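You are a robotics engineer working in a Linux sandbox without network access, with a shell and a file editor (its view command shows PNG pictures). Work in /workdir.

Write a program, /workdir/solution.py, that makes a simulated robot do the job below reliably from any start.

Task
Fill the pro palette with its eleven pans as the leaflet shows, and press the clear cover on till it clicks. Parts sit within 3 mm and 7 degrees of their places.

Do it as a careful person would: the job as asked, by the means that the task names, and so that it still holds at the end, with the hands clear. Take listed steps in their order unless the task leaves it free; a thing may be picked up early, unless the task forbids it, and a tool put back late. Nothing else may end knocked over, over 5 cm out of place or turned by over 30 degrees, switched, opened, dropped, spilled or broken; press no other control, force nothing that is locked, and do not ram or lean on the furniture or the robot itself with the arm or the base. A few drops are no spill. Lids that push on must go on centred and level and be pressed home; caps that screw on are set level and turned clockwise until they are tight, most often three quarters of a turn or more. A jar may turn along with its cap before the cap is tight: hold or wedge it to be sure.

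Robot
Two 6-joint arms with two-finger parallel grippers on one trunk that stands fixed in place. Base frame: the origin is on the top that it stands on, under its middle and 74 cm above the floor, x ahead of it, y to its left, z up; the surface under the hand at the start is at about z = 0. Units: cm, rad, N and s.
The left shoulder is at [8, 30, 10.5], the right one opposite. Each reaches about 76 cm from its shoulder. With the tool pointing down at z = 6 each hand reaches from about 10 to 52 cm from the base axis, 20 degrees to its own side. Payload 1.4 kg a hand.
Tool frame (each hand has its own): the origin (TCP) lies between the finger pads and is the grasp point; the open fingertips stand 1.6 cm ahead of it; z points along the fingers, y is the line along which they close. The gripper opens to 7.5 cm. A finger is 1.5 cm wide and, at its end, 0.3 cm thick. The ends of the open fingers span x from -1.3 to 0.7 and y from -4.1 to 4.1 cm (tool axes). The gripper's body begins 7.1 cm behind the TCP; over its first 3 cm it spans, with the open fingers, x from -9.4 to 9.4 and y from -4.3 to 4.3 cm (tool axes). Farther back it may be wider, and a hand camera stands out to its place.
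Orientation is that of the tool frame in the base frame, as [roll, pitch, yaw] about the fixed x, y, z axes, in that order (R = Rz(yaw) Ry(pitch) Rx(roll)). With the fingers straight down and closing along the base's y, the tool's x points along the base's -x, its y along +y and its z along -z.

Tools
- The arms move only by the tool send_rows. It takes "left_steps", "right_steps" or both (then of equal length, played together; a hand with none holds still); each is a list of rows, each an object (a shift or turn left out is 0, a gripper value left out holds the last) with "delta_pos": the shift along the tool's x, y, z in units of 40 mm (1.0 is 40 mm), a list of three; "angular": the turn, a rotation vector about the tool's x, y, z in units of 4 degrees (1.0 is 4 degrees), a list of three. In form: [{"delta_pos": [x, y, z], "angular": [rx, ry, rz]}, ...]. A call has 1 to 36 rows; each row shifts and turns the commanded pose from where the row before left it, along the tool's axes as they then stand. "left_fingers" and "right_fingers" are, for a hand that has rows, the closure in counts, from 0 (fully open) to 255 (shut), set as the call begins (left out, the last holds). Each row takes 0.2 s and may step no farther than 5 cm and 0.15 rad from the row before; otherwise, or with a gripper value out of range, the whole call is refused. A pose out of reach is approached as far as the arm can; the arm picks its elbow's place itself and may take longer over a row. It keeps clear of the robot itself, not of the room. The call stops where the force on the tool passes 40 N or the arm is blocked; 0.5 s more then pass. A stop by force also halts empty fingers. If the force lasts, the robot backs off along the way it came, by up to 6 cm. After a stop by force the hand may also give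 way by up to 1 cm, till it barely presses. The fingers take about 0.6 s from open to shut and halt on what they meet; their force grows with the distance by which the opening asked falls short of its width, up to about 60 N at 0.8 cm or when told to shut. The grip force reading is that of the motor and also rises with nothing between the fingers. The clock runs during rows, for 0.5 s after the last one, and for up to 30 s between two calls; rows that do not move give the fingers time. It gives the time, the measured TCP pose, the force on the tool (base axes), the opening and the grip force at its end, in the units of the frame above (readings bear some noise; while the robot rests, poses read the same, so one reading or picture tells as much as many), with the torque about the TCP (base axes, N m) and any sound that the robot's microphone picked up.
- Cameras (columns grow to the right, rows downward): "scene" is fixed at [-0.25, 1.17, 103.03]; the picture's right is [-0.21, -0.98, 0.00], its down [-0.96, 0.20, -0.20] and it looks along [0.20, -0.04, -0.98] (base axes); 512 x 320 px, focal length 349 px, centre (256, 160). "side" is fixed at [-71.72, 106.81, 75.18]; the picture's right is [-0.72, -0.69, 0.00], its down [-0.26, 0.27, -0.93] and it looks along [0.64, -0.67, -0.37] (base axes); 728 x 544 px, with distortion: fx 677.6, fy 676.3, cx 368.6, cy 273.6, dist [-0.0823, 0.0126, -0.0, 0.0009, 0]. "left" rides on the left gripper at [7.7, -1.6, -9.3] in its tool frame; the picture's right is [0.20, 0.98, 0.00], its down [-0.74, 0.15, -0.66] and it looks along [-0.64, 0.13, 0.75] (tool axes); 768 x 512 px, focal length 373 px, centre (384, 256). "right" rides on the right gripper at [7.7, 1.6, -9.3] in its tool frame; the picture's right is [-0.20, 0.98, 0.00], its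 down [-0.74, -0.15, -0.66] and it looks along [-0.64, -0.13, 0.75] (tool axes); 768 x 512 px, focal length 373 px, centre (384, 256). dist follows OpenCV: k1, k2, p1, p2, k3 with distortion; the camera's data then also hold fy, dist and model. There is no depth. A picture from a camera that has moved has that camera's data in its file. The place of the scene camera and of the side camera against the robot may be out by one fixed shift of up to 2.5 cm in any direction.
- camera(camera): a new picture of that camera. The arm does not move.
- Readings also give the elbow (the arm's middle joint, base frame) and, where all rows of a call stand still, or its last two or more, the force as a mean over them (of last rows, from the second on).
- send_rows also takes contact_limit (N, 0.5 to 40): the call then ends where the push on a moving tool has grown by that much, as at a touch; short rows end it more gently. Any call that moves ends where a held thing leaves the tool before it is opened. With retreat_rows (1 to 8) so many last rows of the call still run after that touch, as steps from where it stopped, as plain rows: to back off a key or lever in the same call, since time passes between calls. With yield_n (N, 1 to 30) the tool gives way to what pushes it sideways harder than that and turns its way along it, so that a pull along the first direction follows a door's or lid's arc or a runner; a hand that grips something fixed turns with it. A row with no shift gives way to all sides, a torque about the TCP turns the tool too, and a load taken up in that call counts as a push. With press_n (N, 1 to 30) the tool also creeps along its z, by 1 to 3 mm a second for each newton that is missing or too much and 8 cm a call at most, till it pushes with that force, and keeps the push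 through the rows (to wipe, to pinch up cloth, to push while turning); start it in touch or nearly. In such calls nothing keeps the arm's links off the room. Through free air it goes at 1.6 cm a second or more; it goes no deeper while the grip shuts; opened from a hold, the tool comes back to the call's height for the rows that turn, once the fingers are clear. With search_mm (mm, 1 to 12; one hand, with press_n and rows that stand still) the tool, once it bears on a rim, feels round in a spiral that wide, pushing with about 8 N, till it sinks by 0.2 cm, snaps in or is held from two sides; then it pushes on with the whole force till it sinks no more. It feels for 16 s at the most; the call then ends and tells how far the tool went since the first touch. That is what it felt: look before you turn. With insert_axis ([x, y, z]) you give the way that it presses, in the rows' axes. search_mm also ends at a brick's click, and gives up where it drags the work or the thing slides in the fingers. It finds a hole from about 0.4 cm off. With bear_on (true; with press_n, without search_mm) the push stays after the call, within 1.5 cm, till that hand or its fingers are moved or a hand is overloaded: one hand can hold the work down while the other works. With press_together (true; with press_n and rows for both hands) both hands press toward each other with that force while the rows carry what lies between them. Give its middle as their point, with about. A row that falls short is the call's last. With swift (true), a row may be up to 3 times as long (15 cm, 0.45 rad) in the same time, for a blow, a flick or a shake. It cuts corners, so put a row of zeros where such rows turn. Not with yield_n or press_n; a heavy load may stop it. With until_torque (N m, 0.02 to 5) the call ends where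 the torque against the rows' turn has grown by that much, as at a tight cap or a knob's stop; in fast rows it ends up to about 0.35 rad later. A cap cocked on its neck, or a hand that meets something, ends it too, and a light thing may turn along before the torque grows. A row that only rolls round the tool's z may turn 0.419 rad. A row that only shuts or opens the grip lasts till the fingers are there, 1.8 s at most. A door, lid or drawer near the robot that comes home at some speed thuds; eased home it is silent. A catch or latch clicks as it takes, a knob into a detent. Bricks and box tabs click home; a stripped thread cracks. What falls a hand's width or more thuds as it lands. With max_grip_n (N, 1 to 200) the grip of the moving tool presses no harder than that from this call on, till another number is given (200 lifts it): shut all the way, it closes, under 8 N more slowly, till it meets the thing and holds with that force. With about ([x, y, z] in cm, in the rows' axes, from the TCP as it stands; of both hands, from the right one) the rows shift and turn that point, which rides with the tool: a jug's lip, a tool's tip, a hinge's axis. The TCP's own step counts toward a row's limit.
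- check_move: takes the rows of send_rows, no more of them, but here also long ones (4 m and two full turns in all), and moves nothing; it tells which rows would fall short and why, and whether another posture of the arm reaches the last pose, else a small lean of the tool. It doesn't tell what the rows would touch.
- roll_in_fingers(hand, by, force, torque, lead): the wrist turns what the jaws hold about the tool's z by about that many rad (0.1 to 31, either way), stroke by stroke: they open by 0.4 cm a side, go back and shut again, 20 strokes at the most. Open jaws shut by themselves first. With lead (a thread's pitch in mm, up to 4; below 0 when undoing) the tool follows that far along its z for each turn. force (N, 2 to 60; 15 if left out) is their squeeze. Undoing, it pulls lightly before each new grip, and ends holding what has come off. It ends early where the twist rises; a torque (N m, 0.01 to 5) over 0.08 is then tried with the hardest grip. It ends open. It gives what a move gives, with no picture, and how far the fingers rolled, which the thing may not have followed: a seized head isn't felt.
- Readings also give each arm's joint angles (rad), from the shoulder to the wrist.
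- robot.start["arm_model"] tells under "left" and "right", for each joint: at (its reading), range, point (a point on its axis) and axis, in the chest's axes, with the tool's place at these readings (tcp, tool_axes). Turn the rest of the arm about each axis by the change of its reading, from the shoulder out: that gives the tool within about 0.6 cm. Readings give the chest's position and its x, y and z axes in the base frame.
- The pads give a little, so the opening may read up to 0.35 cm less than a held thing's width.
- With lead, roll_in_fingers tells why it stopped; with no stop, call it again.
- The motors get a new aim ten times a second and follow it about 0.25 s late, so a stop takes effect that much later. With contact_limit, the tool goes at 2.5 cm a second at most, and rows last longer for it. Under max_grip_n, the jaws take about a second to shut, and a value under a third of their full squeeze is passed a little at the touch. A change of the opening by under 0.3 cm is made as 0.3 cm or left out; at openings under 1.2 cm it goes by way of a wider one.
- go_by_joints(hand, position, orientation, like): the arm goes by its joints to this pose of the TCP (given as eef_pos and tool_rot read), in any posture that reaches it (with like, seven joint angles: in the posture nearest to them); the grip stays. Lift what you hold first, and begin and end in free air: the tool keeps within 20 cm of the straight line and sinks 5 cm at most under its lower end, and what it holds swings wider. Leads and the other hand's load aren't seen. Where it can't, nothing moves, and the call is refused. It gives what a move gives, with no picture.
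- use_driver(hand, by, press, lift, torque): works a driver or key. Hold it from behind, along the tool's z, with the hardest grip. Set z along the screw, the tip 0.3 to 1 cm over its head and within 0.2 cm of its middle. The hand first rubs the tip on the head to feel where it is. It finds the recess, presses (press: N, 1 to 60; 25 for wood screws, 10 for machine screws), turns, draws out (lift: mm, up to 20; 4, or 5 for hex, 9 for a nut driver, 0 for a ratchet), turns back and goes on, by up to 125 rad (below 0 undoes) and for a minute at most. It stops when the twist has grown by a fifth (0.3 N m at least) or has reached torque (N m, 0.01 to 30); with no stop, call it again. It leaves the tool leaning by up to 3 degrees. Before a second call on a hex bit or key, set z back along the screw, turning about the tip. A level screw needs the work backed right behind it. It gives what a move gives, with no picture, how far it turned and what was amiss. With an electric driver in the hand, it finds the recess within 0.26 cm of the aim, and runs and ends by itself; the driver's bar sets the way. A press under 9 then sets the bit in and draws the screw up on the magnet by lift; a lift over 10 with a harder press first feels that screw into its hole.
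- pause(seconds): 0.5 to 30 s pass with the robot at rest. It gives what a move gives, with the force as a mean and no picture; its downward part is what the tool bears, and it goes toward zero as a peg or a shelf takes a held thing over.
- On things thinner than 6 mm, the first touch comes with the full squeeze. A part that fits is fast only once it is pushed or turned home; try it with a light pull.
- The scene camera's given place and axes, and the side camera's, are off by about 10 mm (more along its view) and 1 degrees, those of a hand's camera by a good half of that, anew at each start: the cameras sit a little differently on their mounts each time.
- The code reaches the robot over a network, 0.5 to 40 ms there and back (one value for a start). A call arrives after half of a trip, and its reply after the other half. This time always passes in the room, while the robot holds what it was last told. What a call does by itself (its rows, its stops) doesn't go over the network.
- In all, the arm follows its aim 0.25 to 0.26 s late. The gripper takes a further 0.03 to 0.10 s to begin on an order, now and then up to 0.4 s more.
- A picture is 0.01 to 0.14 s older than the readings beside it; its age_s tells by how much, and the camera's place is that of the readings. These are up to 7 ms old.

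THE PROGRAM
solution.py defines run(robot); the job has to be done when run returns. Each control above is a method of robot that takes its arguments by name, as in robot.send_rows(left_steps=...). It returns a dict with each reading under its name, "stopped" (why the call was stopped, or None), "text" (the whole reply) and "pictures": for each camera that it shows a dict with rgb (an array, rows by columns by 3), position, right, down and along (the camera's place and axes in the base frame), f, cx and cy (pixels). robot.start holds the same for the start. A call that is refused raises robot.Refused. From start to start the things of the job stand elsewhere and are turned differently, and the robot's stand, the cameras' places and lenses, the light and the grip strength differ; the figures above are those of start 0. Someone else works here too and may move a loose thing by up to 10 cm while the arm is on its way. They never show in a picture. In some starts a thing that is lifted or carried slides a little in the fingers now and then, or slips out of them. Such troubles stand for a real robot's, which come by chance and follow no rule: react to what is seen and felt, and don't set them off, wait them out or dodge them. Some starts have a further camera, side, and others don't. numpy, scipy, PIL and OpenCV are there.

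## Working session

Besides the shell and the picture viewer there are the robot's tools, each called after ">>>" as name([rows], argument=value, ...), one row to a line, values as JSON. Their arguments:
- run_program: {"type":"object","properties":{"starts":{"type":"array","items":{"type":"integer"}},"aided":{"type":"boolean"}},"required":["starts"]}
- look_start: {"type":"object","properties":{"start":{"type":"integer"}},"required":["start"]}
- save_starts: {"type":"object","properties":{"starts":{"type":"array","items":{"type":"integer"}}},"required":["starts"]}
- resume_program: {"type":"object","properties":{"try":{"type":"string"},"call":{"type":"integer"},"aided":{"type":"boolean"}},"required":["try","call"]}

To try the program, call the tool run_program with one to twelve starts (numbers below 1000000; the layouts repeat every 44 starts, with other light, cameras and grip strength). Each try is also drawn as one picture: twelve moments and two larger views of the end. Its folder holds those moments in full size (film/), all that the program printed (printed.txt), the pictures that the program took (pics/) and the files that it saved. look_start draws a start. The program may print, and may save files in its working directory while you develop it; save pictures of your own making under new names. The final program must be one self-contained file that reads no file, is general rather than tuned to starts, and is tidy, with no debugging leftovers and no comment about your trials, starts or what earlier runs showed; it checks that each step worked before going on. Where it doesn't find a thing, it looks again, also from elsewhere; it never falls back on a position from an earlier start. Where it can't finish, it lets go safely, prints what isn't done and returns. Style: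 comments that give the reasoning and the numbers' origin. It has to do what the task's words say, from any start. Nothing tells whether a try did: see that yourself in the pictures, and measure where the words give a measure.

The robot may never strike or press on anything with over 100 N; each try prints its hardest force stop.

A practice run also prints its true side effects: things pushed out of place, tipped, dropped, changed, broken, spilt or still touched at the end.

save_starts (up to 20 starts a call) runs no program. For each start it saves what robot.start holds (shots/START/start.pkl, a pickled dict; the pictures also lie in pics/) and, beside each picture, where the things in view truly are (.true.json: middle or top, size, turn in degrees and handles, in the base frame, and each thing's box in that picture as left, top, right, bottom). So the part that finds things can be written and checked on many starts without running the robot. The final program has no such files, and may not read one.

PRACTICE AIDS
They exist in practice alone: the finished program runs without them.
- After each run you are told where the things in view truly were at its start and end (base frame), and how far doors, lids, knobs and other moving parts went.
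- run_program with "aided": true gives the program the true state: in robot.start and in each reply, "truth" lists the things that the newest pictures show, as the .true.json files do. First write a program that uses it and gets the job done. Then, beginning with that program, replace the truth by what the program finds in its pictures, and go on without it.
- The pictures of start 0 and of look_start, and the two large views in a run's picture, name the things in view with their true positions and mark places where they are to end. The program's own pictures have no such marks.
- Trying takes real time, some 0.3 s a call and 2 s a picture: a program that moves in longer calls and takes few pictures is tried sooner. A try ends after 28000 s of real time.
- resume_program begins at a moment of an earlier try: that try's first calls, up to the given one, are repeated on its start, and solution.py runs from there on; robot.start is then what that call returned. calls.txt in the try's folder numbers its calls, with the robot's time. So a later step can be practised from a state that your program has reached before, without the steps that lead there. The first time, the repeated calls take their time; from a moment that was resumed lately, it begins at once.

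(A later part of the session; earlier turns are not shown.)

>>> run_program(starts=[18,27,41,34,5,20,4,6,21,40,32,37], aided=true)

```text
start 18: the program ran to its end; ended at 562 s after 301 calls; force stops 0; side effects: none; picture: runs/018_start18/film.png
truly, at the start (base frame, cm): face powder pan middle [41.4, -3.5, 1.5], turned -90.0 degrees; contour pan middle [55.0, 8.2, 0.7], turned 71.0 degrees; highlighter pan middle [36.7, -21.6, 1.5], turned 73.0 degrees; red lip pan middle [31.3, 15.5, 0.7], turned -101.0 degrees; pink lip pan middle [16.7, -28.9, 1.2], turned 118.0 degrees; orange lip pan middle [37.5, 15.9, 0.7], turned -64.0 degrees; teal shadow pan middle [16.5, 0.5, 1.1], turned 0.0 degrees; purple shadow pan middle [10.9, 2.2, 0.7], turned 159.0 degrees; green shadow pan middle [29.1, 3.0, 1.5], turned -100.0 degrees; blue shadow pan middle [22.6, 1.8, 1.5], turned -176.0 degrees; yellow shadow pan middle [34.3, 5.2, 1.5], turned -42.0 degrees; palette cover middle [32.8, -48.4, 2.5], turned 75.0 degrees; beige work board middle [31.6, -20.5, 0.7], turned -90.0 degrees; pro palette middle [26.6, -20.5, 1.8], turned -90.0 degrees; palette leaflet middle [58.9, -20.4, 13.3], turned -87.0 degrees
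truly, at the end (base frame, cm): face powder pan middle [29.6, -14.2, 2.9], turned -151.0 degrees; contour pan middle [30.6, -20.7, 2.9], turned -90.0 degrees; highlighter pan middle [30.6, -27.0, 2.9], turned 90.0 degrees; red lip pan middle [26.6, -19.5, 2.9], turned 90.0 degrees; pink lip pan middle [16.6, -28.9, 1.2], turned 118.0 degrees; orange lip pan middle [26.5, -28.1, 2.9], turned -180.0 degrees; teal shadow pan middle [22.4, -13.0, 2.9], turned -47.0 degrees; purple shadow pan middle [22.3, -16.7, 2.9], turned 113.0 degrees; green shadow pan middle [22.4, -20.6, 2.9], turned -145.0 degrees; blue shadow pan middle [22.4, -24.3, 2.9], turned -177.0 degrees; yellow shadow pan middle [22.4, -28.1, 2.9], turned -11.0 degrees; palette cover middle [32.8, -48.4, 2.5], turned 75.0 degrees; pro palette middle [26.6, -20.5, 1.8], turned -90.0 degrees; beige work board middle [31.6, -20.5, 0.7], turned -90.0 degrees; palette leaflet middle [58.9, -20.4, 13.3], turned -87.0 degrees
[130] Setback: the pink lip pan can't be gripped where it lies
[132] Setback: the pink lip pan can't be gripped where it lies
[134] Setback: the pink lip pan can't be gripped where it lies
[136] Setback: the pink lip pan can't be gripped where it lies
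[301] Not in place: pink lip pan, cover
[301] cpu 53 pictures 87

start 27: the program ran to its end; ended at 552 s after 292 calls; force stops 0; side effects: none; picture: runs/018_start27/film.png
truly, at the start (base frame, cm): face powder pan middle [6.1, 46.9, 0.7], turned -101.0 degrees; contour pan middle [41.4, 27.0, 1.5], turned -90.0 degrees; highlighter pan middle [41.4, 18.3, 1.5], turned -90.0 degrees; red lip pan middle [42.6, 45.3, 1.5], turned 167.0 degrees; pink lip pan middle [44.5, 5.2, 1.5], turned -2.0 degrees; orange lip pan middle [28.5, 56.0, 0.7], turned 147.0 degrees; teal shadow pan middle [20.8, 41.1, 1.5], turned 131.0 degrees; purple shadow pan middle [45.8, 55.0, 0.7], turned -43.0 degrees; green shadow pan middle [35.8, 55.5, 0.7], turned -136.0 degrees; blue shadow pan middle [29.2, 33.5, 1.5], turned -89.0 degrees; yellow shadow pan middle [50.7, 47.0, 0.7], turned 92.0 degrees; palette cover middle [25.0, -6.0, 2.5], turned -47.0 degrees
truly, at the end (base frame, cm): face powder pan middle [29.6, 25.9, 2.9], turned 154.0 degrees; contour pan middle [30.7, 19.3, 2.9], turned -90.0 degrees; highlighter pan middle [30.6, 13.1, 2.9], turned -90.0 degrees; red lip pan middle [26.6, 20.5, 2.9], turned 179.0 degrees; pink lip pan middle [26.6, 16.2, 2.9], turned -89.0 degrees; orange lip pan middle [26.5, 11.9, 2.9], turned 90.0 degrees; teal shadow pan middle [22.3, 27.1, 2.9], turned 100.0 degrees; purple shadow pan middle [22.3, 23.3, 2.9], turned 166.0 degrees; green shadow pan middle [22.3, 19.5, 2.9], turned 147.0 degrees; blue shadow pan middle [22.4, 15.7, 2.9], turned -120.0 degrees; yellow shadow pan middle [22.4, 12.0, 2.9], turned -88.0 degrees; palette cover middle [26.6, 19.5, 3.9], turned 90.0 degrees; pro palette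 middle [26.6, 19.5, 1.8], turned -90.0 degrees; beige work board middle [31.6, 19.5, 0.7], turned -90.0 degrees; palette leaflet middle [58.6, 17.4, 13.3], turned -89.0 degrees
[292] The palette is filled and its cover has clicked on.
[292] cpu 24 pictures 75

start 41: the program ran to its end; ended at 643 s after 342 calls; force stops 0; side effects: none; picture: runs/018_start41/film.png
truly, at the start (base frame, cm): face powder pan middle [34.9, 4.6, 1.5], turned -42.0 degrees; contour pan middle [39.5, -3.4, 1.5], turned 95.0 degrees; highlighter pan middle [42.3, -10.4, 1.5], turned -121.0 degrees; red lip pan middle [7.7, 10.0, 0.7], turned -1.0 degrees; pink lip pan middle [18.7, -25.2, 1.5], turned 125.0 degrees; orange lip pan middle [28.9, 22.1, 0.7], turned 165.0 degrees; teal shadow pan middle [56.2, 14.2, 0.7], turned -100.0 degrees; purple shadow pan middle [37.0, 23.7, 0.7], turned -117.0 degrees; green shadow pan middle [33.6, 12.3, 1.5], turned 98.0 degrees; blue shadow pan middle [40.7, 15.3, 1.5], turned -152.0 degrees; yellow shadow pan middle [54.3, 22.3, 0.7], turned -110.0 degrees; palette cover middle [30.1, -40.5, 2.4], turned -14.0 degrees; beige work board middle [31.6, -10.5, 0.7], turned -90.0 degrees; pro palette middle [26.6, -10.5, 1.8], turned -90.0 degrees; palette leaflet middle [58.8, -10.8, 13.3], turned -92.0 degrees; press bed middle [39.6, 19.3, -28.9], turned -90.0 degrees
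truly, at the end (base frame, cm): face powder pan middle [29.6, -4.3, 2.9], turned -14.0 degrees; contour pan middle [30.7, -10.7, 2.9], turned 90.0 degrees; highlighter pan middle [30.6, -16.9, 2.9], turned -90.0 degrees; red lip pan middle [26.6, -9.5, 2.9], turned 0.0 degrees; pink lip pan middle [26.6, -13.8, 2.9], turned 180.0 degrees; orange lip pan middle [26.6, -18.1, 2.9], turned 0.0 degrees; teal shadow pan middle [22.4, -2.9, 2.9], turned -116.0 degrees; purple shadow pan middle [22.4, -6.7, 2.9], turned -164.0 degrees; green shadow pan middle [22.4, -10.4, 2.9], turned 67.0 degrees; blue shadow pan middle [22.4, -14.3, 2.9], turned 117.0 degrees; yellow shadow pan middle [22.3, -18.1, 2.9], turned 143.0 degrees; palette cover middle [26.6, -10.5, 3.9], turned 90.0 degrees; pro palette middle [26.6, -10.5, 1.8], turned -90.0 degrees; beige work board middle [31.6, -10.5, 0.7], turned -90.0 degrees; palette leaflet middle [58.8, -10.8, 13.3], turned -92.0 degrees
[342] The palette is filled and its cover has clicked on.
[342] cpu 27 pictures 74

start 34: the program ran to its end; ended at 770 s after 420 calls; force stops 0; side effects: none; picture: runs/018_start34/film.png
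truly, at the start (base frame, cm): face powder pan middle [28.4, 26.5, 0.7], turned -168.0 degrees; contour pan middle [38.3, -1.8, 1.5], turned 1.0 degrees; highlighter pan middle [37.8, -9.2, 1.5], turned 161.0 degrees; red lip pan middle [16.5, 11.2, 1.1], turned -95.0 degrees; pink lip pan middle [42.6, -18.3, 1.5], turned -81.0 degrees; orange lip pan middle [58.0, 14.1, 0.7], turned -130.0 degrees; teal shadow pan middle [13.9, 18.8, 0.7], turned 60.0 degrees; purple shadow pan middle [44.2, -12.5, 1.5], turned 76.0 degrees; green shadow pan middle [34.8, 10.9, 1.5], turned 33.0 degrees; blue shadow pan middle [36.6, 26.4, 0.7], turned 160.0 degrees; yellow shadow pan middle [29.5, 6.9, 1.5], turned -64.0 degrees; palette cover middle [25.2, -31.4, 2.5], turned -168.0 degrees; palette leaflet middle [59.3, -15.2, 13.3], turned -93.0 degrees; beige work board middle [31.6, -10.5, 0.7], turned -90.0 degrees; pro palette middle [26.6, -10.5, 1.8], turned -90.0 degrees
truly, at the end (base frame, cm): face powder pan middle [29.6, -4.2, 2.9], turned 162.0 degrees; contour pan middle [30.7, -10.7, 2.9], turned 90.0 degrees; highlighter pan middle [30.7, -16.9, 2.9], turned 90.0 degrees; red lip pan middle [26.6, -9.5, 2.9], turned -90.0 degrees; pink lip pan middle [26.6, -13.8, 2.9], turned -90.0 degrees; orange lip pan middle [26.6, -18.1, 2.9], turned 89.0 degrees; teal shadow pan middle [22.4, -3.0, 2.9], turned 29.0 degrees; purple shadow pan middle [22.5, -6.7, 2.9], turned 46.0 degrees; green shadow pan middle [22.4, -10.5, 2.9], turned 47.0 degrees; blue shadow pan middle [22.5, -14.3, 2.9], turned 39.0 degrees; yellow shadow pan middle [22.4, -18.1, 2.9], turned -111.0 degrees; palette cover middle [26.6, -10.5, 3.9], turned -90.0 degrees; pro palette middle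 [26.6, -10.5, 1.8], turned -90.0 degrees; beige work board middle [31.6, -10.5, 0.7], turned -90.0 degrees; palette leaflet middle [59.3, -15.2, 13.3], turned -93.0 degrees
[133] Setback: the contour pan didn't go into its seat
[158] Setback: the contour pan doesn't sit right
[420] The palette is filled and its cover has clicked on.
[420] cpu 33 pictures 96

start 5: the program ran to its end; ended at 711 s after 389 calls; force stops 0; side effects: none; picture: runs/018_start5/film.png
truly, at the start (base frame, cm): face powder pan middle [40.7, -0.5, 1.5], turned 155.0 degrees; contour pan middle [55.7, 12.6, 0.7], turned -67.0 degrees; highlighter pan middle [37.6, -8.7, 1.5], turned -13.0 degrees; red lip pan middle [33.7, 2.6, 1.5], turned 145.0 degrees; pink lip pan middle [44.4, -10.7, 1.5], turned 112.0 degrees; orange lip pan middle [26.3, 13.9, 1.5], turned 123.0 degrees; teal shadow pan middle [34.8, 27.9, 0.7], turned -26.0 degrees; purple shadow pan middle [3.1, 16.4, 0.7], turned 42.0 degrees; green shadow pan middle [9.4, 6.7, 0.7], turned 120.0 degrees; blue shadow pan middle [19.3, 24.7, 0.7], turned -77.0 degrees; yellow shadow pan middle [29.4, 25.4, 0.7], turned 155.0 degrees; palette cover middle [29.9, -33.4, 2.5], turned 94.0 degrees; beige work board middle [31.6, -10.5, 0.7], turned -90.0 degrees; palette leaflet middle [59.3, -13.4, 13.3], turned -92.0 degrees; pro palette middle [26.6, -10.5, 1.8], turned -90.0 degrees
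truly, at the end (base frame, cm): face powder pan middle [29.6, -4.3, 2.9], turned 141.0 degrees; contour pan middle [30.7, -10.7, 2.9], turned -90.0 degrees; highlighter pan middle [30.6, -16.9, 2.9], turned -90.0 degrees; red lip pan middle [26.6, -9.5, 2.9], turned 88.0 degrees; pink lip pan middle [26.5, -13.9, 2.9], turned 90.0 degrees; orange lip pan middle [26.6, -18.1, 2.9], turned 1.0 degrees; teal shadow pan middle [22.4, -3.0, 2.9], turned -84.0 degrees; purple shadow pan middle [22.4, -6.7, 2.9], turned 58.0 degrees; green shadow pan middle [22.4, -10.5, 2.9], turned 61.0 degrees; blue shadow pan middle [22.4, -14.4, 2.9], turned 179.0 degrees; yellow shadow pan middle [22.3, -18.2, 2.9], turned 36.0 degrees; palette cover middle [26.6, -10.5, 3.9], turned 90.0 degrees; pro palette middle [26.6, -10.5, 1.8], turned -90.0 degrees; beige work board middle [31.6, -10.5, 0.7], turned -90.0 degrees; palette leaflet middle [59.3, -13.4, 13.3], turned -92.0 degrees
[101] Setback: the contour pan doesn't sit right
[187] Setback: the pink lip pan doesn't sit right
[389] The palette is filled and its cover has clicked on.
[389] cpu 29 pictures 89

start 20: the program ran to its end; ended at 772 s after 416 calls; force stops 0; side effects: none; picture: runs/018_start20/film.png
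truly, at the start (base frame, cm): face powder pan middle [41.5, 1.9, 1.5], turned 151.0 degrees; contour pan middle [32.3, -2.5, 1.5], turned 144.0 degrees; highlighter pan middle [37.0, -21.6, 1.5], turned 0.0 degrees; red lip pan middle [34.1, 8.1, 1.3], turned 35.0 degrees; pink lip pan middle [44.2, -35.7, 1.5], turned -122.0 degrees; orange lip pan middle [51.8, 3.3, 0.7], turned 114.0 degrees; teal shadow pan middle [36.0, 18.8, 0.7], turned 154.0 degrees; purple shadow pan middle [27.2, 11.6, 0.7], turned 53.0 degrees; green shadow pan middle [20.2, -4.4, 1.5], turned 145.0 degrees; blue shadow pan middle [13.8, 14.9, 0.7], turned 106.0 degrees; yellow shadow pan middle [42.6, -16.9, 1.5], turned -7.0 degrees; palette cover middle [25.8, -44.9, 2.5], turned 134.0 degrees; beige work board middle [31.6, -20.5, 0.7], turned -90.0 degrees; pro palette middle [26.6, -20.5, 1.8], turned -90.0 degrees; palette leaflet middle [59.2, -24.7, 13.3], turned -91.0 degrees
truly, at the end (base frame, cm): face powder pan middle [29.6, -14.2, 2.9], turned 17.0 degrees; contour pan middle [30.7, -20.7, 2.9], turned 90.0 degrees; highlighter pan middle [30.7, -26.9, 2.9], turned 90.0 degrees; red lip pan middle [26.6, -19.5, 2.9], turned 0.0 degrees; pink lip pan middle [26.6, -23.8, 2.9], turned -90.0 degrees; orange lip pan middle [26.6, -28.1, 2.9], turned -90.0 degrees; teal shadow pan middle [22.4, -13.0, 2.9], turned 50.0 degrees; purple shadow pan middle [22.4, -16.8, 2.9], turned 129.0 degrees; green shadow pan middle [22.4, -20.5, 2.9], turned 100.0 degrees; blue shadow pan middle [22.4, -24.3, 2.9], turned 135.0 degrees; yellow shadow pan middle [22.3, -28.1, 2.9], turned -22.0 degrees; palette cover middle [26.6, -20.5, 3.9], turned 90.0 degrees; pro palette middle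 [26.6, -20.5, 1.8], turned -90.0 degrees; beige work board middle [31.6, -20.5, 0.7], turned -90.0 degrees; palette leaflet middle [59.5, -24.6, 13.3], turned -90.0 degrees
[42] Setback: the highlighter pan doesn't sit right
[66] Setback: the highlighter pan doesn't sit right
[91] Setback: the highlighter pan doesn't sit right
[141] Setback: the fingers didn't get down beside the face powder pan
[416] The palette is filled and its cover has clicked on.
[416] cpu 32 pictures 97

start 4: the program ran to its end; ended at 722 s after 391 calls; force stops 0; side effects: none; picture: runs/018_start4/film.png
truly, at the start (base frame, cm): face powder pan middle [28.2, 2.6, 1.5], turned 149.0 degrees; contour pan middle [41.4, -8.0, 1.5], turned -90.0 degrees; highlighter pan middle [41.4, -16.7, 1.5], turned -90.0 degrees; red lip pan middle [38.9, 18.6, 0.7], turned 3.0 degrees; pink lip pan middle [42.3, -22.7, 1.5], turned -80.0 degrees; orange lip pan middle [36.1, 8.0, 1.5], turned -139.0 degrees; teal shadow pan middle [49.8, 7.8, 0.7], turned -166.0 degrees; purple shadow pan middle [7.2, 6.5, 0.7], turned -84.0 degrees; green shadow pan middle [2.2, -7.6, 0.7], turned 94.0 degrees; blue shadow pan middle [18.1, 8.7, 1.5], turned -62.0 degrees; yellow shadow pan middle [16.0, 18.7, 0.7], turned -68.0 degrees; palette cover middle [35.0, -43.0, 2.5], turned -106.0 degrees; beige work board middle [31.6, -15.5, 0.7], turned -90.0 degrees; palette leaflet middle [59.1, -18.9, 13.3], turned -96.0 degrees; pro palette middle [26.6, -15.5, 1.8], turned -90.0 degrees
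truly, at the end (base frame, cm): face powder pan middle [29.5, -9.2, 2.9], turned 166.0 degrees; contour pan middle [30.7, -15.7, 2.9], turned -90.0 degrees; highlighter pan middle [30.7, -21.9, 2.9], turned -90.0 degrees; red lip pan middle [26.6, -14.5, 2.9], turned 180.0 degrees; pink lip pan middle [26.5, -18.8, 2.9], turned -90.0 degrees; orange lip pan middle [26.6, -23.1, 2.9], turned -180.0 degrees; teal shadow pan middle [22.4, -8.0, 2.9], turned 145.0 degrees; purple shadow pan middle [22.4, -11.8, 2.9], turned -145.0 degrees; green shadow pan middle [22.4, -15.5, 2.9], turned 18.0 degrees; blue shadow pan middle [22.4, -19.3, 2.9], turned -93.0 degrees; yellow shadow pan middle [22.4, -23.1, 2.9], turned 172.0 degrees; palette cover middle [26.6, -15.5, 3.9], turned -90.0 degrees; pro palette middle [26.6, -15.5, 1.8], turned -90.0 degrees; beige work board middle [31.6, -15.5, 0.7], turned -90.0 degrees; palette leaflet middle [59.1, -18.9, 13.3], turned -96.0 degrees
[66] Setback: the fingers didn't get down beside the face powder pan
[93] Setback: the fingers didn't get down beside the orange lip pan
[184] Setback: there is no clear way for the right arm
[190] Setback: the right arm stopped: a row was out of reach
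[391] The palette is filled and its cover has clicked on.
[391] cpu 40 pictures 80

start 6: the program ran to its end; ended at 664 s after 345 calls; force stops 0; side effects: none; picture: runs/018_start6/film.png
truly, at the start (base frame, cm): face powder pan middle [36.9, -0.5, 1.5], turned 81.0 degrees; contour pan middle [22.8, 17.6, 0.7], turned -62.0 degrees; highlighter pan middle [33.4, -16.4, 1.5], turned 28.0 degrees; red lip pan middle [45.9, 12.3, 0.7], turned 103.0 degrees; pink lip pan middle [36.6, -9.2, 1.5], turned 170.0 degrees; orange lip pan middle [16.5, 16.9, 0.7], turned 48.0 degrees; teal shadow pan middle [23.4, -1.4, 1.5], turned -141.0 degrees; purple shadow pan middle [0.5, 12.1, 0.7], turned 108.0 degrees; green shadow pan middle [33.6, 21.3, 0.7], turned 113.0 degrees; blue shadow pan middle [30.1, 1.5, 1.5], turned -152.0 degrees; yellow shadow pan middle [6.4, 8.9, 0.7], turned 50.0 degrees; palette cover middle [28.0, -44.1, 2.5], turned -98.0 degrees; palette leaflet middle [53.2, -15.8, 13.3], turned -92.0 degrees; beige work board middle [26.6, -15.5, 0.7], turned -90.0 degrees; pro palette middle [21.6, -15.5, 1.8], turned -90.0 degrees
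truly, at the end (base frame, cm): face powder pan middle [24.5, -9.2, 2.9], turned 80.0 degrees; contour pan middle [25.7, -15.7, 2.9], turned 90.0 degrees; highlighter pan middle [25.7, -21.9, 2.9], turned 90.0 degrees; red lip pan middle [21.6, -14.5, 2.9], turned 0.0 degrees; pink lip pan middle [21.6, -18.8, 2.9], turned 90.0 degrees; orange lip pan middle [21.5, -23.1, 2.9], turned 90.0 degrees; teal shadow pan middle [17.4, -8.0, 2.9], turned -143.0 degrees; purple shadow pan middle [17.4, -11.7, 2.9], turned 16.0 degrees; green shadow pan middle [17.3, -15.6, 2.9], turned 20.0 degrees; blue shadow pan middle [17.3, -19.3, 2.9], turned -139.0 degrees; yellow shadow pan middle [17.3, -23.1, 2.9], turned -71.0 degrees; palette cover middle [21.6, -15.5, 3.9], turned -90.0 degrees; beige work board middle [26.6, -15.5, 0.7], turned -90.0 degrees; pro palette middle [21.6, -15.5, 1.8], turned -90.0 degrees; palette leaflet middle [53.2, -15.8, 13.3], turned -92.0 degrees
[229] Setback: there is no clear way for the right arm
[229] Setback: there is no clear way for the right arm
[345] The palette is filled and its cover has clicked on.
[345] cpu 33 pictures 82

start 21: the program ran to its end; ended at 674 s after 354 calls; force stops 0; side effects: none; picture: runs/018_start21/film.png
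truly, at the start (base frame, cm): face powder pan middle [37.2, 18.5, 0.7], turned -174.0 degrees; contour pan middle [13.1, 10.3, 0.7], turned -103.0 degrees; highlighter pan middle [37.6, -23.5, 1.5], turned -35.0 degrees; red lip pan middle [41.7, -7.4, 1.5], turned 18.0 degrees; pink lip pan middle [27.0, -1.6, 1.5], turned -13.0 degrees; orange lip pan middle [21.2, -3.2, 1.5], turned 180.0 degrees; teal shadow pan middle [44.3, -20.2, 1.5], turned 65.0 degrees; purple shadow pan middle [13.8, -1.0, 0.7], turned 62.0 degrees; green shadow pan middle [28.1, 14.3, 0.7], turned -17.0 degrees; blue shadow pan middle [19.8, 16.4, 0.7], turned -113.0 degrees; yellow shadow pan middle [41.4, -0.7, 1.5], turned 30.0 degrees; palette cover middle [33.9, -43.7, 2.5], turned -47.0 degrees; beige work board middle [31.6, -20.5, 0.7], turned -90.0 degrees; pro palette middle [26.6, -20.5, 1.8], turned -90.0 degrees; palette leaflet middle [59.2, -17.4, 13.3], turned -87.0 degrees
truly, at the end (base frame, cm): face powder pan middle [29.7, -14.2, 2.9], turned 82.0 degrees; contour pan middle [30.7, -20.7, 2.9], turned -90.0 degrees; highlighter pan middle [30.6, -27.0, 2.9], turned -90.0 degrees; red lip pan middle [26.6, -19.5, 2.9], turned 1.0 degrees; pink lip pan middle [26.6, -23.8, 2.9], turned -90.0 degrees; orange lip pan middle [26.6, -28.1, 2.9], turned 90.0 degrees; teal shadow pan middle [22.4, -13.0, 2.9], turned 51.0 degrees; purple shadow pan middle [22.3, -16.7, 2.9], turned 18.0 degrees; green shadow pan middle [22.3, -20.5, 2.9], turned -91.0 degrees; blue shadow pan middle [22.3, -24.3, 2.9], turned 157.0 degrees; yellow shadow pan middle [22.4, -28.1, 2.9], turned -15.0 degrees; palette cover middle [26.6, -20.5, 3.9], turned -90.0 degrees; pro palette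 middle [26.6, -20.5, 1.8], turned -90.0 degrees; beige work board middle [31.6, -20.5, 0.7], turned -90.0 degrees; palette leaflet middle [59.2, -17.4, 13.3], turned -87.0 degrees
[63] Setback: no way to grip the contour pan was found
[292] Setback: the fingers didn't get down beside the blue shadow pan
[354] The palette is filled and its cover has clicked on.
[354] cpu 28 pictures 81

start 40: the program ran to its end; ended at 1040 s after 505 calls; force stops 0; side effects: none; picture: runs/018_start40/film.png
truly, at the start (base frame, cm): face powder pan middle [41.3, 28.4, 0.7], turned 132.0 degrees; contour pan middle [41.4, 2.0, 1.5], turned -90.0 degrees; highlighter pan middle [37.5, -7.7, 1.5], turned 143.0 degrees; red lip pan middle [24.7, 9.4, 1.5], turned -67.0 degrees; pink lip pan middle [38.4, -28.2, 1.5], turned 57.0 degrees; orange lip pan middle [10.5, 15.4, 0.7], turned -27.0 degrees; teal shadow pan middle [38.2, -17.8, 1.5], turned 159.0 degrees; purple shadow pan middle [1.3, 18.5, 0.7], turned 83.0 degrees; green shadow pan middle [21.8, 29.0, 0.7], turned -135.0 degrees; blue shadow pan middle [21.7, 15.5, 1.5], turned -118.0 degrees; yellow shadow pan middle [27.8, 23.2, 1.2], turned 49.0 degrees; palette cover middle [23.3, -30.8, 2.3], turned -46.0 degrees; beige work board middle [31.6, -5.5, 0.7], turned -90.0 degrees; pro palette middle [26.6, -5.5, 1.8], turned -90.0 degrees; palette leaflet middle [57.8, -3.8, 13.3], turned -88.0 degrees
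truly, at the end (base frame, cm): face powder pan middle [29.6, 0.9, 2.9], turned 130.0 degrees; contour pan middle [30.7, -5.7, 2.9], turned -90.0 degrees; highlighter pan middle [30.7, -11.9, 2.9], turned 90.0 degrees; red lip pan middle [26.6, -4.5, 2.9], turned -89.0 degrees; pink lip pan middle [26.6, -8.8, 2.9], turned 90.0 degrees; orange lip pan middle [26.6, -13.1, 2.9], turned 1.0 degrees; teal shadow pan middle [22.4, 2.0, 2.9], turned -157.0 degrees; purple shadow pan middle [1.3, 18.5, 0.7], turned 83.0 degrees; green shadow pan middle [22.4, -5.5, 2.9], turned 150.0 degrees; blue shadow pan middle [22.4, -9.3, 2.9], turned -179.0 degrees; yellow shadow pan middle [22.3, -13.1, 2.9], turned 85.0 degrees; palette cover middle [23.3, -30.8, 2.3], turned -46.0 degrees; pro palette middle [26.6, -5.5, 1.8], turned -90.0 degrees; beige work board middle [31.6, -5.5, 0.7], turned -90.0 degrees; palette leaflet middle [57.8, -3.8, 13.3], turned -88.0 degrees
[83] Setback: the highlighter pan doesn't sit right
[113] Setback: the fingers didn't get down beside the contour pan
[160] Setback: the contour pan doesn't sit right
[185] Setback: the fingers didn't get down beside the face powder pan
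[502] Not in place: purple shadow pan, cover
[502] cpu 73 pictures 110

start 32: the program ran to its end; ended at 567 s after 328 calls; force stops 0; side effects: none; picture: runs/018_start32/film.png
truly, at the start (base frame, cm): face powder pan middle [30.3, 19.6, 1.5], turned -81.0 degrees; contour pan middle [43.6, -10.1, 1.5], turned 173.0 degrees; highlighter pan middle [40.4, -2.7, 1.5], turned -134.0 degrees; red lip pan middle [40.9, 24.1, 1.5], turned -179.0 degrees; pink lip pan middle [35.9, -8.2, 1.5], turned 180.0 degrees; orange lip pan middle [25.3, 31.9, 0.7], turned 95.0 degrees; teal shadow pan middle [1.7, 11.0, 0.7], turned -177.0 degrees; purple shadow pan middle [17.8, 21.7, 1.5], turned 126.0 degrees; green shadow pan middle [31.0, 26.3, 1.5], turned -165.0 degrees; blue shadow pan middle [44.0, 12.3, 1.5], turned -26.0 degrees; yellow shadow pan middle [34.0, 37.2, 0.7], turned 126.0 degrees; palette cover middle [34.9, -26.6, 2.5], turned -154.0 degrees; beige work board middle [31.6, -0.5, 0.7], turned -90.0 degrees; pro palette middle [26.6, -0.5, 1.8], turned -90.0 degrees; palette leaflet middle [59.6, 1.2, 13.3], turned -94.0 degrees
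truly, at the end (base frame, cm): face powder pan middle [29.6, 5.9, 2.9], turned -81.0 degrees; contour pan middle [30.7, -0.7, 2.9], turned 90.0 degrees; highlighter pan middle [30.7, -6.9, 2.9], turned -90.0 degrees; red lip pan middle [26.6, 0.5, 2.9], turned 90.0 degrees; pink lip pan middle [26.6, -3.8, 2.9], turned -89.0 degrees; orange lip pan middle [26.6, -8.1, 2.9], turned 90.0 degrees; teal shadow pan middle [22.3, 7.1, 2.9], turned 168.0 degrees; purple shadow pan middle [22.4, 3.3, 2.9], turned 81.0 degrees; green shadow pan middle [22.4, -0.5, 2.9], turned 150.0 degrees; blue shadow pan middle [22.4, -4.3, 2.9], turned 4.0 degrees; yellow shadow pan middle [22.4, -8.1, 2.9], turned 50.0 degrees; palette cover middle [26.6, -0.5, 3.9], turned -90.0 degrees; pro palette middle [26.6, -0.5, 1.8], turned -90.0 degrees; beige work board middle [31.6, -0.5, 0.7], turned -90.0 degrees; palette leaflet middle [59.6, 1.2, 13.3], turned -94.0 degrees
[328] The palette is filled and its cover has clicked on.
[328] cpu 22 pictures 73

start 37: the program ran to its end; ended at 675 s after 377 calls; force stops 0; side effects: none; picture: runs/018_start37/film.png
truly, at the start (base frame, cm): face powder pan middle [17.1, 17.7, 0.7], turned 36.0 degrees; contour pan middle [43.5, 15.2, 0.7], turned -46.0 degrees; highlighter pan middle [36.4, -22.1, 1.5], turned -104.0 degrees; red lip pan middle [22.9, 3.3, 1.5], turned -143.0 degrees; pink lip pan middle [38.2, -27.9, 1.5], turned 169.0 degrees; orange lip pan middle [39.3, 6.0, 1.5], turned -70.0 degrees; teal shadow pan middle [28.5, 15.3, 0.7], turned -67.0 degrees; purple shadow pan middle [17.0, 6.6, 1.3], turned -28.0 degrees; green shadow pan middle [42.8, -7.0, 1.5], turned -175.0 degrees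; blue shadow pan middle [31.7, -3.7, 1.5], turned -49.0 degrees; yellow shadow pan middle [1.2, -9.7, 0.7], turned -153.0 degrees; palette cover middle [34.4, -47.9, 2.5], turned -164.0 degrees; beige work board middle [31.6, -20.5, 0.7], turned -90.0 degrees; pro palette middle [26.6, -20.5, 1.8], turned -90.0 degrees; palette leaflet middle [59.6, -24.5, 13.3], turned -90.0 degrees
truly, at the end (base frame, cm): face powder pan middle [29.5, -14.2, 2.9], turned -40.0 degrees; contour pan middle [30.7, -20.7, 2.9], turned -90.0 degrees; highlighter pan middle [30.6, -26.9, 2.9], turned -90.0 degrees; red lip pan middle [26.6, -19.5, 2.9], turned 180.0 degrees; pink lip pan middle [26.5, -23.8, 2.9], turned 179.0 degrees; orange lip pan middle [26.6, -28.1, 2.9], turned 0.0 degrees; teal shadow pan middle [22.4, -12.9, 2.9], turned -54.0 degrees; purple shadow pan middle [22.4, -16.7, 2.9], turned -90.0 degrees; green shadow pan middle [22.3, -20.5, 2.9], turned 153.0 degrees; blue shadow pan middle [22.4, -24.3, 2.9], turned -97.0 degrees; yellow shadow pan middle [22.3, -28.1, 2.9], turned -35.0 degrees; palette cover middle [26.6, -20.5, 3.9], turned -90.0 degrees; pro palette middle [26.6, -20.5, 1.8], turned -90.0 degrees; beige work board middle [31.6, -20.5, 0.7], turned -90.0 degrees; palette leaflet middle [59.6, -24.5, 13.3], turned -90.0 degrees
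[79] Setback: the contour pan doesn't sit right
[218] Setback: the fingers didn't get down beside the green shadow pan
[294] Setback: there is no clear way for the right arm
[294] Setback: there is no clear way for the right arm
[375] The palette is filled and its cover has clicked on.
[375] cpu 40 pictures 79
```

```bash
cd /workdir/runs; grep -n "purple" 018_start40/dbg.txt | cut -c1-170 | head -12; grep -n "pink" 018_start18/dbg.txt | cut -c1-170 | head -5; for s in 34 5 20 40 37; do echo == $s; grep -B5 "sit right" 018_start$s/dbg.txt | grep -v "trim\|Setback\|^--" | cut -c1-190; done
```

```text
121:[305] grip purple shadow pan at [ 1.2 18.5  1.5] tilt 0 left pitch 0 gap 4.4 cost 0.0 direct cpu 33
124:[306] grip purple shadow pan at [ 1.2 18.5  1.5] tilt 0 left pitch 0 gap 3.6 cost 0.5 direct cpu 34
127:[307] grip purple shadow pan at [ 1.2 18.5  1.5] tilt 0 left pitch 0 gap 3.3 cost 2.0 direct cpu 35
129:[307] grip purple shadow pan at [ 1.2 18.5  1.5] tilt 0 left pitch 0 gap 3.3 cost 2.0 direct cpu 36
131:[307] grip purple shadow pan at [ 1.2 18.5  1.5] tilt 0 left pitch 0 gap 3.3 cost 2.0 direct cpu 37
134:[309] grip purple shadow pan at [ 1.2 18.5  1.5] tilt 0 left pitch -15 gap 4.4 cost 0.6 direct cpu 38
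137:[311] grip purple shadow pan at [ 1.2 18.5  1.5] tilt 0 left pitch 15 gap 4.4 cost 0.6 direct cpu 38
140:[313] grip purple shadow pan at [ 1.2 18.5  1.5] tilt 0 left pitch 8 gap 4.4 cost 0.2 direct cpu 39
207:[462]    home purple shadow pan False 0.00 -0.00 0.0 0.0
219:[464]    home purple shadow pan False 0.00 -0.00 0.0 0.0
223:[464] grip purple shadow pan at [ 1.2 18.5  1.5] tilt 0 left pitch -15 gap 4.4 cost 0.6 direct cpu 48
225:[465] grip purple shadow pan at [ 1.2 18.5  1.5] tilt 0 left pitch -15 gap 3.6 cost 1.1 direct cpu 51
11:[23] high 0.0; cont 0.2; face 0.5; oran 0.1; pink 0.4 t18/19; red  0.5; gree 0.4; purp 0.4; teal 0.2 t21/21; yell 0.5; blue 0.3; cove 0.3
54:[128] no grip pink lip pan [ 16.52 -28.58   2.05]
56:[130] no grip pink lip pan [ 16.58 -29.13   1.6 ]
57:[130] no grip pink lip pan [ 16.58 -29.13   1.6 ]
58:[130] !! Setback: the pink lip pan can't be gripped where it lies
== 34
[154]       entered contour pan aside 0.10 up 0.28 stretch 1.000
[155] look 40 r [ 30.2 -11.2   4.6] pal 0.83/321 s4.7 corr 0.11 0.2 held d 0.02 0.1 depth 0.74 aside 0.17 up 0.37 tilt 0.6 turn 0.0
[158] look 41 r [ 30.  -11.    6.7] pal 0.78/367 s6.7 corr 0.13 0.4 
[158]    home contour pan False 0.21 0.02 6.5 0.8
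== 5
[97]       entered contour pan aside 0.06 up 0.19 stretch 0.991
[98] look 27 r [ 31.7 -10.5   4.2] pal 0.88/334 s1.0 corr 0.02 0.1 held d 0.02 0.1 depth 0.93 aside 0.03 up 0.20 tilt 0.3 turn 0.1
[101] look 28 r [ 32.  -10.4   6.8] pal 0.79/378 s3.3 corr 0.08 0.1 
[101]    home contour pan False 0.08 -0.20 1.2 0.3
[183]       entered pink lip pan aside 0.12 up 0.33 stretch 1.000
[184] look 46 r [ 27.3 -13.7   4.9] pal 0.98/375 s3.6 corr 0.05 0.1 held d 0.00 0.2 depth 0.43 aside 0.20 up 0.38 tilt 0.4 turn 0.1
[187] look 47 r [ 27.4 -13.6   6.9] pal 0.89/437 s2.8 corr 0.04 0.1 
[187]    home pink lip pan False 0.31 0.19 10.8 0.7
== 20
[38]       entered highlighter pan aside 0.09 up 0.26 stretch 1.000
[39] look 13 r [ 31.9 -26.6   4.3] pal 0.99/226 s2.5 corr 0.09 0.2 held d 0.01 0.1 depth 1.05 aside 0.03 up 0.32 tilt 0.2 turn 0.2
[42] look 14 r [ 32.2 -26.6   6.9] pal 0.88/285 s3.5 corr 0.09 0.2 
[42]    home highlighter pan False 0.17 -0.22 0.8 0.1
[61] look 19 r [ 31.8 -26.5   5.3] pal 0.84/333 s1.8 corr 0.04 0.1 held d 0.08 0.0 depth 0.65 aside 0.07 up 0.96 tilt 1.0 turn 0.0
[63]       entered highlighter pan aside 0.01 up -0.09 stretch 0.993
[66] look 20 r [ 31.8 -26.6   6.8] pal 0.75/385 s1.8 corr 0.07 0.1 
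[66]    home highlighter pan False 0.09 -0.24 1.1 0.0
[79] look 23 r [ 31.6 -26.6   5.5] pal 0.83/330 s3.1 corr 0.09 0.2 held d 0.00 0.3 depth 0.60 aside 0.10 up 1.11 tilt 0.9 turn 0.3
[88]       entered highlighter pan aside 0.09 up -0.12 stretch 1.000
[91] look 24 r [ 31.7 -26.5   6.9] pal 0.76/390 s0.7 corr 0.04 0.1 
[91]    home highlighter pan False 0.11 -0.24 1.1 0.0
== 40
[79]       entered highlighter pan aside 0.09 up 0.19 stretch 1.000
[80] look 29 r [ 30.  -12.2   4.7] pal 0.95/182 s2.3 corr 0.11 0.2 held d 0.03 0.9 depth 0.49 aside 0.05 up 0.29 tilt 0.7 turn 0.1
[83] look 30 r [ 30.1 -12.2   7.2] pal 0.80/235 s2.9 corr 0.16 0.2 
[83]    home highlighter pan False 0.25 0.11 10.4 0.6
[153] look 43 r [30.  -6.   5.2] pal 0.88/312 s3.1 corr 0.11 0.2 held d 0.00 0.1 depth 0.79 aside 0.15 up 1.05 tilt 0.6 turn 0.1
[157]       entered contour pan aside 0.09 up 0.12 stretch 1.000
[160] look 44 r [30.1 -5.9  6.6] pal 0.80/352 s2.4 corr 0.04 0.2 
[160]    home contour pan False 0.16 -0.23 1.0 0.1
== 37
[75] look 20 r [ 29.  -21.5   5. ] pal 0.86/328 s2.4 corr 0.07 0.0 held d 0.11 0.3 depth 0.81 aside 0.12 up 0.86 tilt 0.8 turn 0.1
[76]       entered contour pan aside 0.02 up 0.14 stretch 0.993
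[79] look 21 r [ 29.  -21.5   7. ] pal 0.77/381 s1.6 corr 0.04 0.1 
[79]    home contour pan False 0.09 -0.20 0.8 0.2
```

```bash
cd /workdir/runs; sed -n 119,142p 018_start40/dbg.txt | cut -c1-330; for s in 20 4 21 40 37; do echo == $s; grep -B3 -A3 "get down" 018_start$s/dbg.txt | grep -v "trim\|Setback\|^--" | cut -c1-190; done
```

```text
[303] look 73 l [16.1 -8.5 15. ] pal 0.99/163 s2.0 corr 0.13 0.2 
[305] look 74 l [25.4 24.8 13.3] pal 0.93/153 s3.3 corr 0.07 0.3 
[305] grip purple shadow pan at [ 1.2 18.5  1.5] tilt 0 left pitch 0 gap 4.4 cost 0.0 direct cpu 33
[306]     send_rows {'left_fingers': 105} stopped in row 27 (left hand): the arm was blocked (arm near the robot's body); the commanded pose is now the measured one stops so far: 1 | stopped in row 27 (left hand): the arm was blocked (arm near the robot's body); the commanded pose is now the measured one
[306] !! Setback: the left arm stopped: stopped in row 27 (left hand): the arm was blocked (arm near the robot's body); the commanded pose is now the measured one
[306] grip purple shadow pan at [ 1.2 18.5  1.5] tilt 0 left pitch 0 gap 3.6 cost 0.5 direct cpu 34
[307]     send_rows {'left_fingers': 133} None left hand out of reach, approached as far as the arm can: row 6 (row 6: the arm would meet the robot's body; short by 0.3 cm and 0.052 rad) | stops so far: 1
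[307] !! Setback: the left arm stopped: a row was out of reach
[307] grip purple shadow pan at [ 1.2 18.5  1.5] tilt 0 left pitch 0 gap 3.3 cost 2.0 direct cpu 35
[307] !! Setback: there is no clear way for the left arm
[307] grip purple shadow pan at [ 1.2 18.5  1.5] tilt 0 left pitch 0 gap 3.3 cost 2.0 direct cpu 36
[307] !! Setback: there is no clear way for the left arm
[307] grip purple shadow pan at [ 1.2 18.5  1.5] tilt 0 left pitch 0 gap 3.3 cost 2.0 direct cpu 37
[309]     send_rows {'left_fingers': 143} None left hand out of reach, approached as far as the arm can: row 2 (row 2: the arm would meet the robot's body; short by 0.2 cm and 0.087 rad) | stops so far: 1
[309] !! Setback: the left arm stopped: a row was out of reach
[309] grip purple shadow pan at [ 1.2 18.5  1.5] tilt 0 left pitch -15 gap 4.4 cost 0.6 direct cpu 38
[311]     send_rows {'left_fingers': 105} None left hand out of reach, approached as far as the arm can: row 4 (row 4: the arm would meet the robot's body; short by 0.3 cm and 0.07 rad) | stops so far: 1
[311] !! Setback: the left arm stopped: a row was out of reach
[311] grip purple shadow pan at [ 1.2 18.5  1.5] tilt 0 left pitch 15 gap 4.4 cost 0.6 direct cpu 38
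[313]     send_rows {'left_fingers': 105} None left hand out of reach, approached as far as the arm can: row 1 (row 1: the arm would meet the robot's body; short by 0.3 cm and 0.105 rad) | stops so far: 1
[313] !! Setback: the left arm stopped: a row was out of reach
[313] grip purple shadow pan at [ 1.2 18.5  1.5] tilt 0 left pitch 8 gap 4.4 cost 0.2 direct cpu 39
[316]     send_rows {'left_fingers': 105} None left hand out of reach, approached as far as the arm can: row 2 (row 2: the arm would meet the robot's body; short by 0.4 cm and 0.087 rad) | stops so far: 1
[316] !! Setback: the left arm stopped: a row was out of reach
== 20
[135]    home contour pan True 0.01 -0.10 0.6 0.1
[135] grip face powder pan at [42.2  2.4  2.1] tilt 0 right pitch 0 gap 6.8 cost 0.0 direct cpu 17
[137] look 36 r [42.   2.4  6.6] pal 1.00/93 s3.1 corr 0.30 0.5 
[143] grip face powder pan at [42.1  2.4  2. ] tilt 0 right pitch -8 gap 6.8 cost 0.2 direct cpu 18
[146] look 37 r [42.   2.4  6.9]  - 
[153] look 38 r [30.4 -2.1  7.3]  - held d 0.03 0.6 depth 0.77 aside 11.84 up 3.11 tilt 4.8 turn 0.0
[157] grip face powder pan at [30.1 -2.3  2.2] tilt 0 right pitch 0 gap 6.8 cost 0.0 direct cpu 19
[159] look 39 r [30.1 -2.2  6.9]  - 
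[164] grip face powder pan at [30.2 -2.2  2.2] tilt 0 right pitch 0 gap 6.8 cost 0.0 direct cpu 20
[166] look 40 r [30.2 -2.2  6.6]  - 
[173] look 41 r [ 30.4 -14.    7.4] pal 1.00/145 s3.3 corr 0.11 0.3 held d 0.11 0.5 depth 0.83 aside 0.05 up 3.22 tilt 0.1 turn 0.0
[179]    home face powder pan True 0.04 -0.04 0.1 0.0
[179] grip orange lip pan at [52.4  4.   1.1] tilt 0 left pitch 29 gap 4.4 cost 2.1 relay cpu 20
[182] look 44 l [52.4  4.4  7.3]  - 
[188] grip orange lip pan at [52.2  4.2  0.8] tilt 0 left pitch 29 gap 4.4 cost 2.1 relay cpu 21
[190] look 45 l [51.7  3.7  7.5]  - 
[197] look 46 l [12.2 -6.4  8. ] pal 0.89/411 s3.7 corr 0.24 0.6 held d 0.26 2.6 depth 0.56 aside 25.89 up 3.70 tilt 0.7 turn 3.5
== 4
[61] look 18 r [28.6  2.8  6.7]  - 
[61] grip face powder pan at [35.8 -2.6  2.1] tilt 0 right pitch 0 gap 6.8 cost 0.0 direct cpu 13
[63] look 19 r [36.  -2.9  6.9]  - 
[68] grip face powder pan at [35.6 -2.6  2. ] tilt 0 right pitch 0 gap 6.8 cost 0.0 direct cpu 14
[70] look 20 r [35.6 -2.5  6.4]  - 
[77] look 21 r [30.  -9.6  7.6] pal 0.97/166 s4.5 corr 0.12 0.3 held d 0.13 0.9 depth 0.25 aside 0.03 up 2.91 tilt 0.7 turn 0.0
[87]    home face powder pan True 0.03 -0.05 0.1 0.0
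[87] grip orange lip pan at [37.   7.6  2.1] tilt 0 right pitch -8 gap 4.4 cost 0.2 direct cpu 14
[89] look 24 r [37.1  7.6  7. ] pal 0.99/238 s3.9 corr 0.09 0.1 
[95] grip orange lip pan at [36.8  7.5  2. ] tilt 0 right pitch 15 gap 4.4 cost 0.6 direct cpu 14
[97] look 25 r [36.4  7.3  6.7]  - 
[105] look 26 r [ 39.8 -16.4   7.6]  - held d 0.02 1.0 depth 0.59 aside 15.44 up 3.47 tilt 1.9 turn 30.6
== 21
[286]    home yellow shadow pan True 0.06 -0.06 1.1 0.0
[286] grip blue shadow pan at [20.7 16.7  1.9] tilt 0 right pitch -8 gap 4.4 cost 0.2 direct cpu 25
[289] look 68 r [20.4 16.6  7. ]  - 
[294] grip blue shadow pan at [20.8 16.6  1.8] tilt 0 left pitch 0 gap 4.4 cost 0.0 relay cpu 26
[298] look 69 l [21.  16.6  7. ] pal 0.95/120 s3.3 corr 0.15 0.3 
[304] look 70 l [14.1 -7.2  7.8] pal 0.76/110 s1.4 corr 0.06 0.2 held d 0.05 0.8 depth 0.74 aside 19.76 up 3.43 tilt 0.3 turn 0.0
== 40
[106]    home highlighter pan True 0.11 -0.19 1.1 0.3
[106] grip contour pan at [41.4  1.4  1.9] tilt 0 right pitch 8 gap 6.8 cost 0.2 direct cpu 21
[108] look 35 r [41.2  1.4  7.3]  - 
[115] grip contour pan at [41.2  1.5  1.9] tilt 0 right pitch 8 gap 4.4 cost 0.2 direct cpu 22
[117] look 36 r [40.8  1.   6.6]  - 
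[124] look 37 r [30.2 -6.   7.5] pal 0.90/304 s2.7 corr 0.05 0.3 held d 0.00 0.0 depth 0.54 NOT SEEN aside 0.18 up 3.16 tilt 0.4 turn 0.0
[178]    home contour pan True 0.04 -0.15 1.4 0.3
[178] grip face powder pan at [41.5 27.6  1.3] tilt 0 left pitch 0 gap 6.8 cost 0.0 direct cpu 26
[181] look 49 l [41.4 27.7  6.7]  - 
[187] grip face powder pan at [41.  27.5  0.9] tilt 0 left pitch 0 gap 6.8 cost 0.0 direct cpu 27
[189] look 50 l [40.8 27.5  6.6]  - 
[196] look 51 l [32.2 12.1  7.1]  - held d 0.40 1.5 depth 0.43 aside 11.82 up 2.59 tilt 0.9 turn 0.0
== 37
[213]    home red lip pan True 0.05 0.02 0.6 0.3
[213] grip green shadow pan at [41.5 -8.2  2.1] tilt 0 right pitch 0 gap 4.4 cost 0.0 direct cpu 17
[215] look 47 r [41.5 -8.2  7. ]  - 
[220] grip green shadow pan at [41.6 -8.   1.8] tilt 0 right pitch 0 gap 4.4 cost 0.0 direct cpu 18
[222] look 48 r [41.6 -8.1  6.3]  - 
[230] look 49 r [ 20.4 -20.9   7.7] pal 0.93/381 s1.6 corr 0.04 0.1 held d 0.27 0.6 depth 0.24 aside 0.49 up 2.87 tilt 0.7 turn 0.0
```

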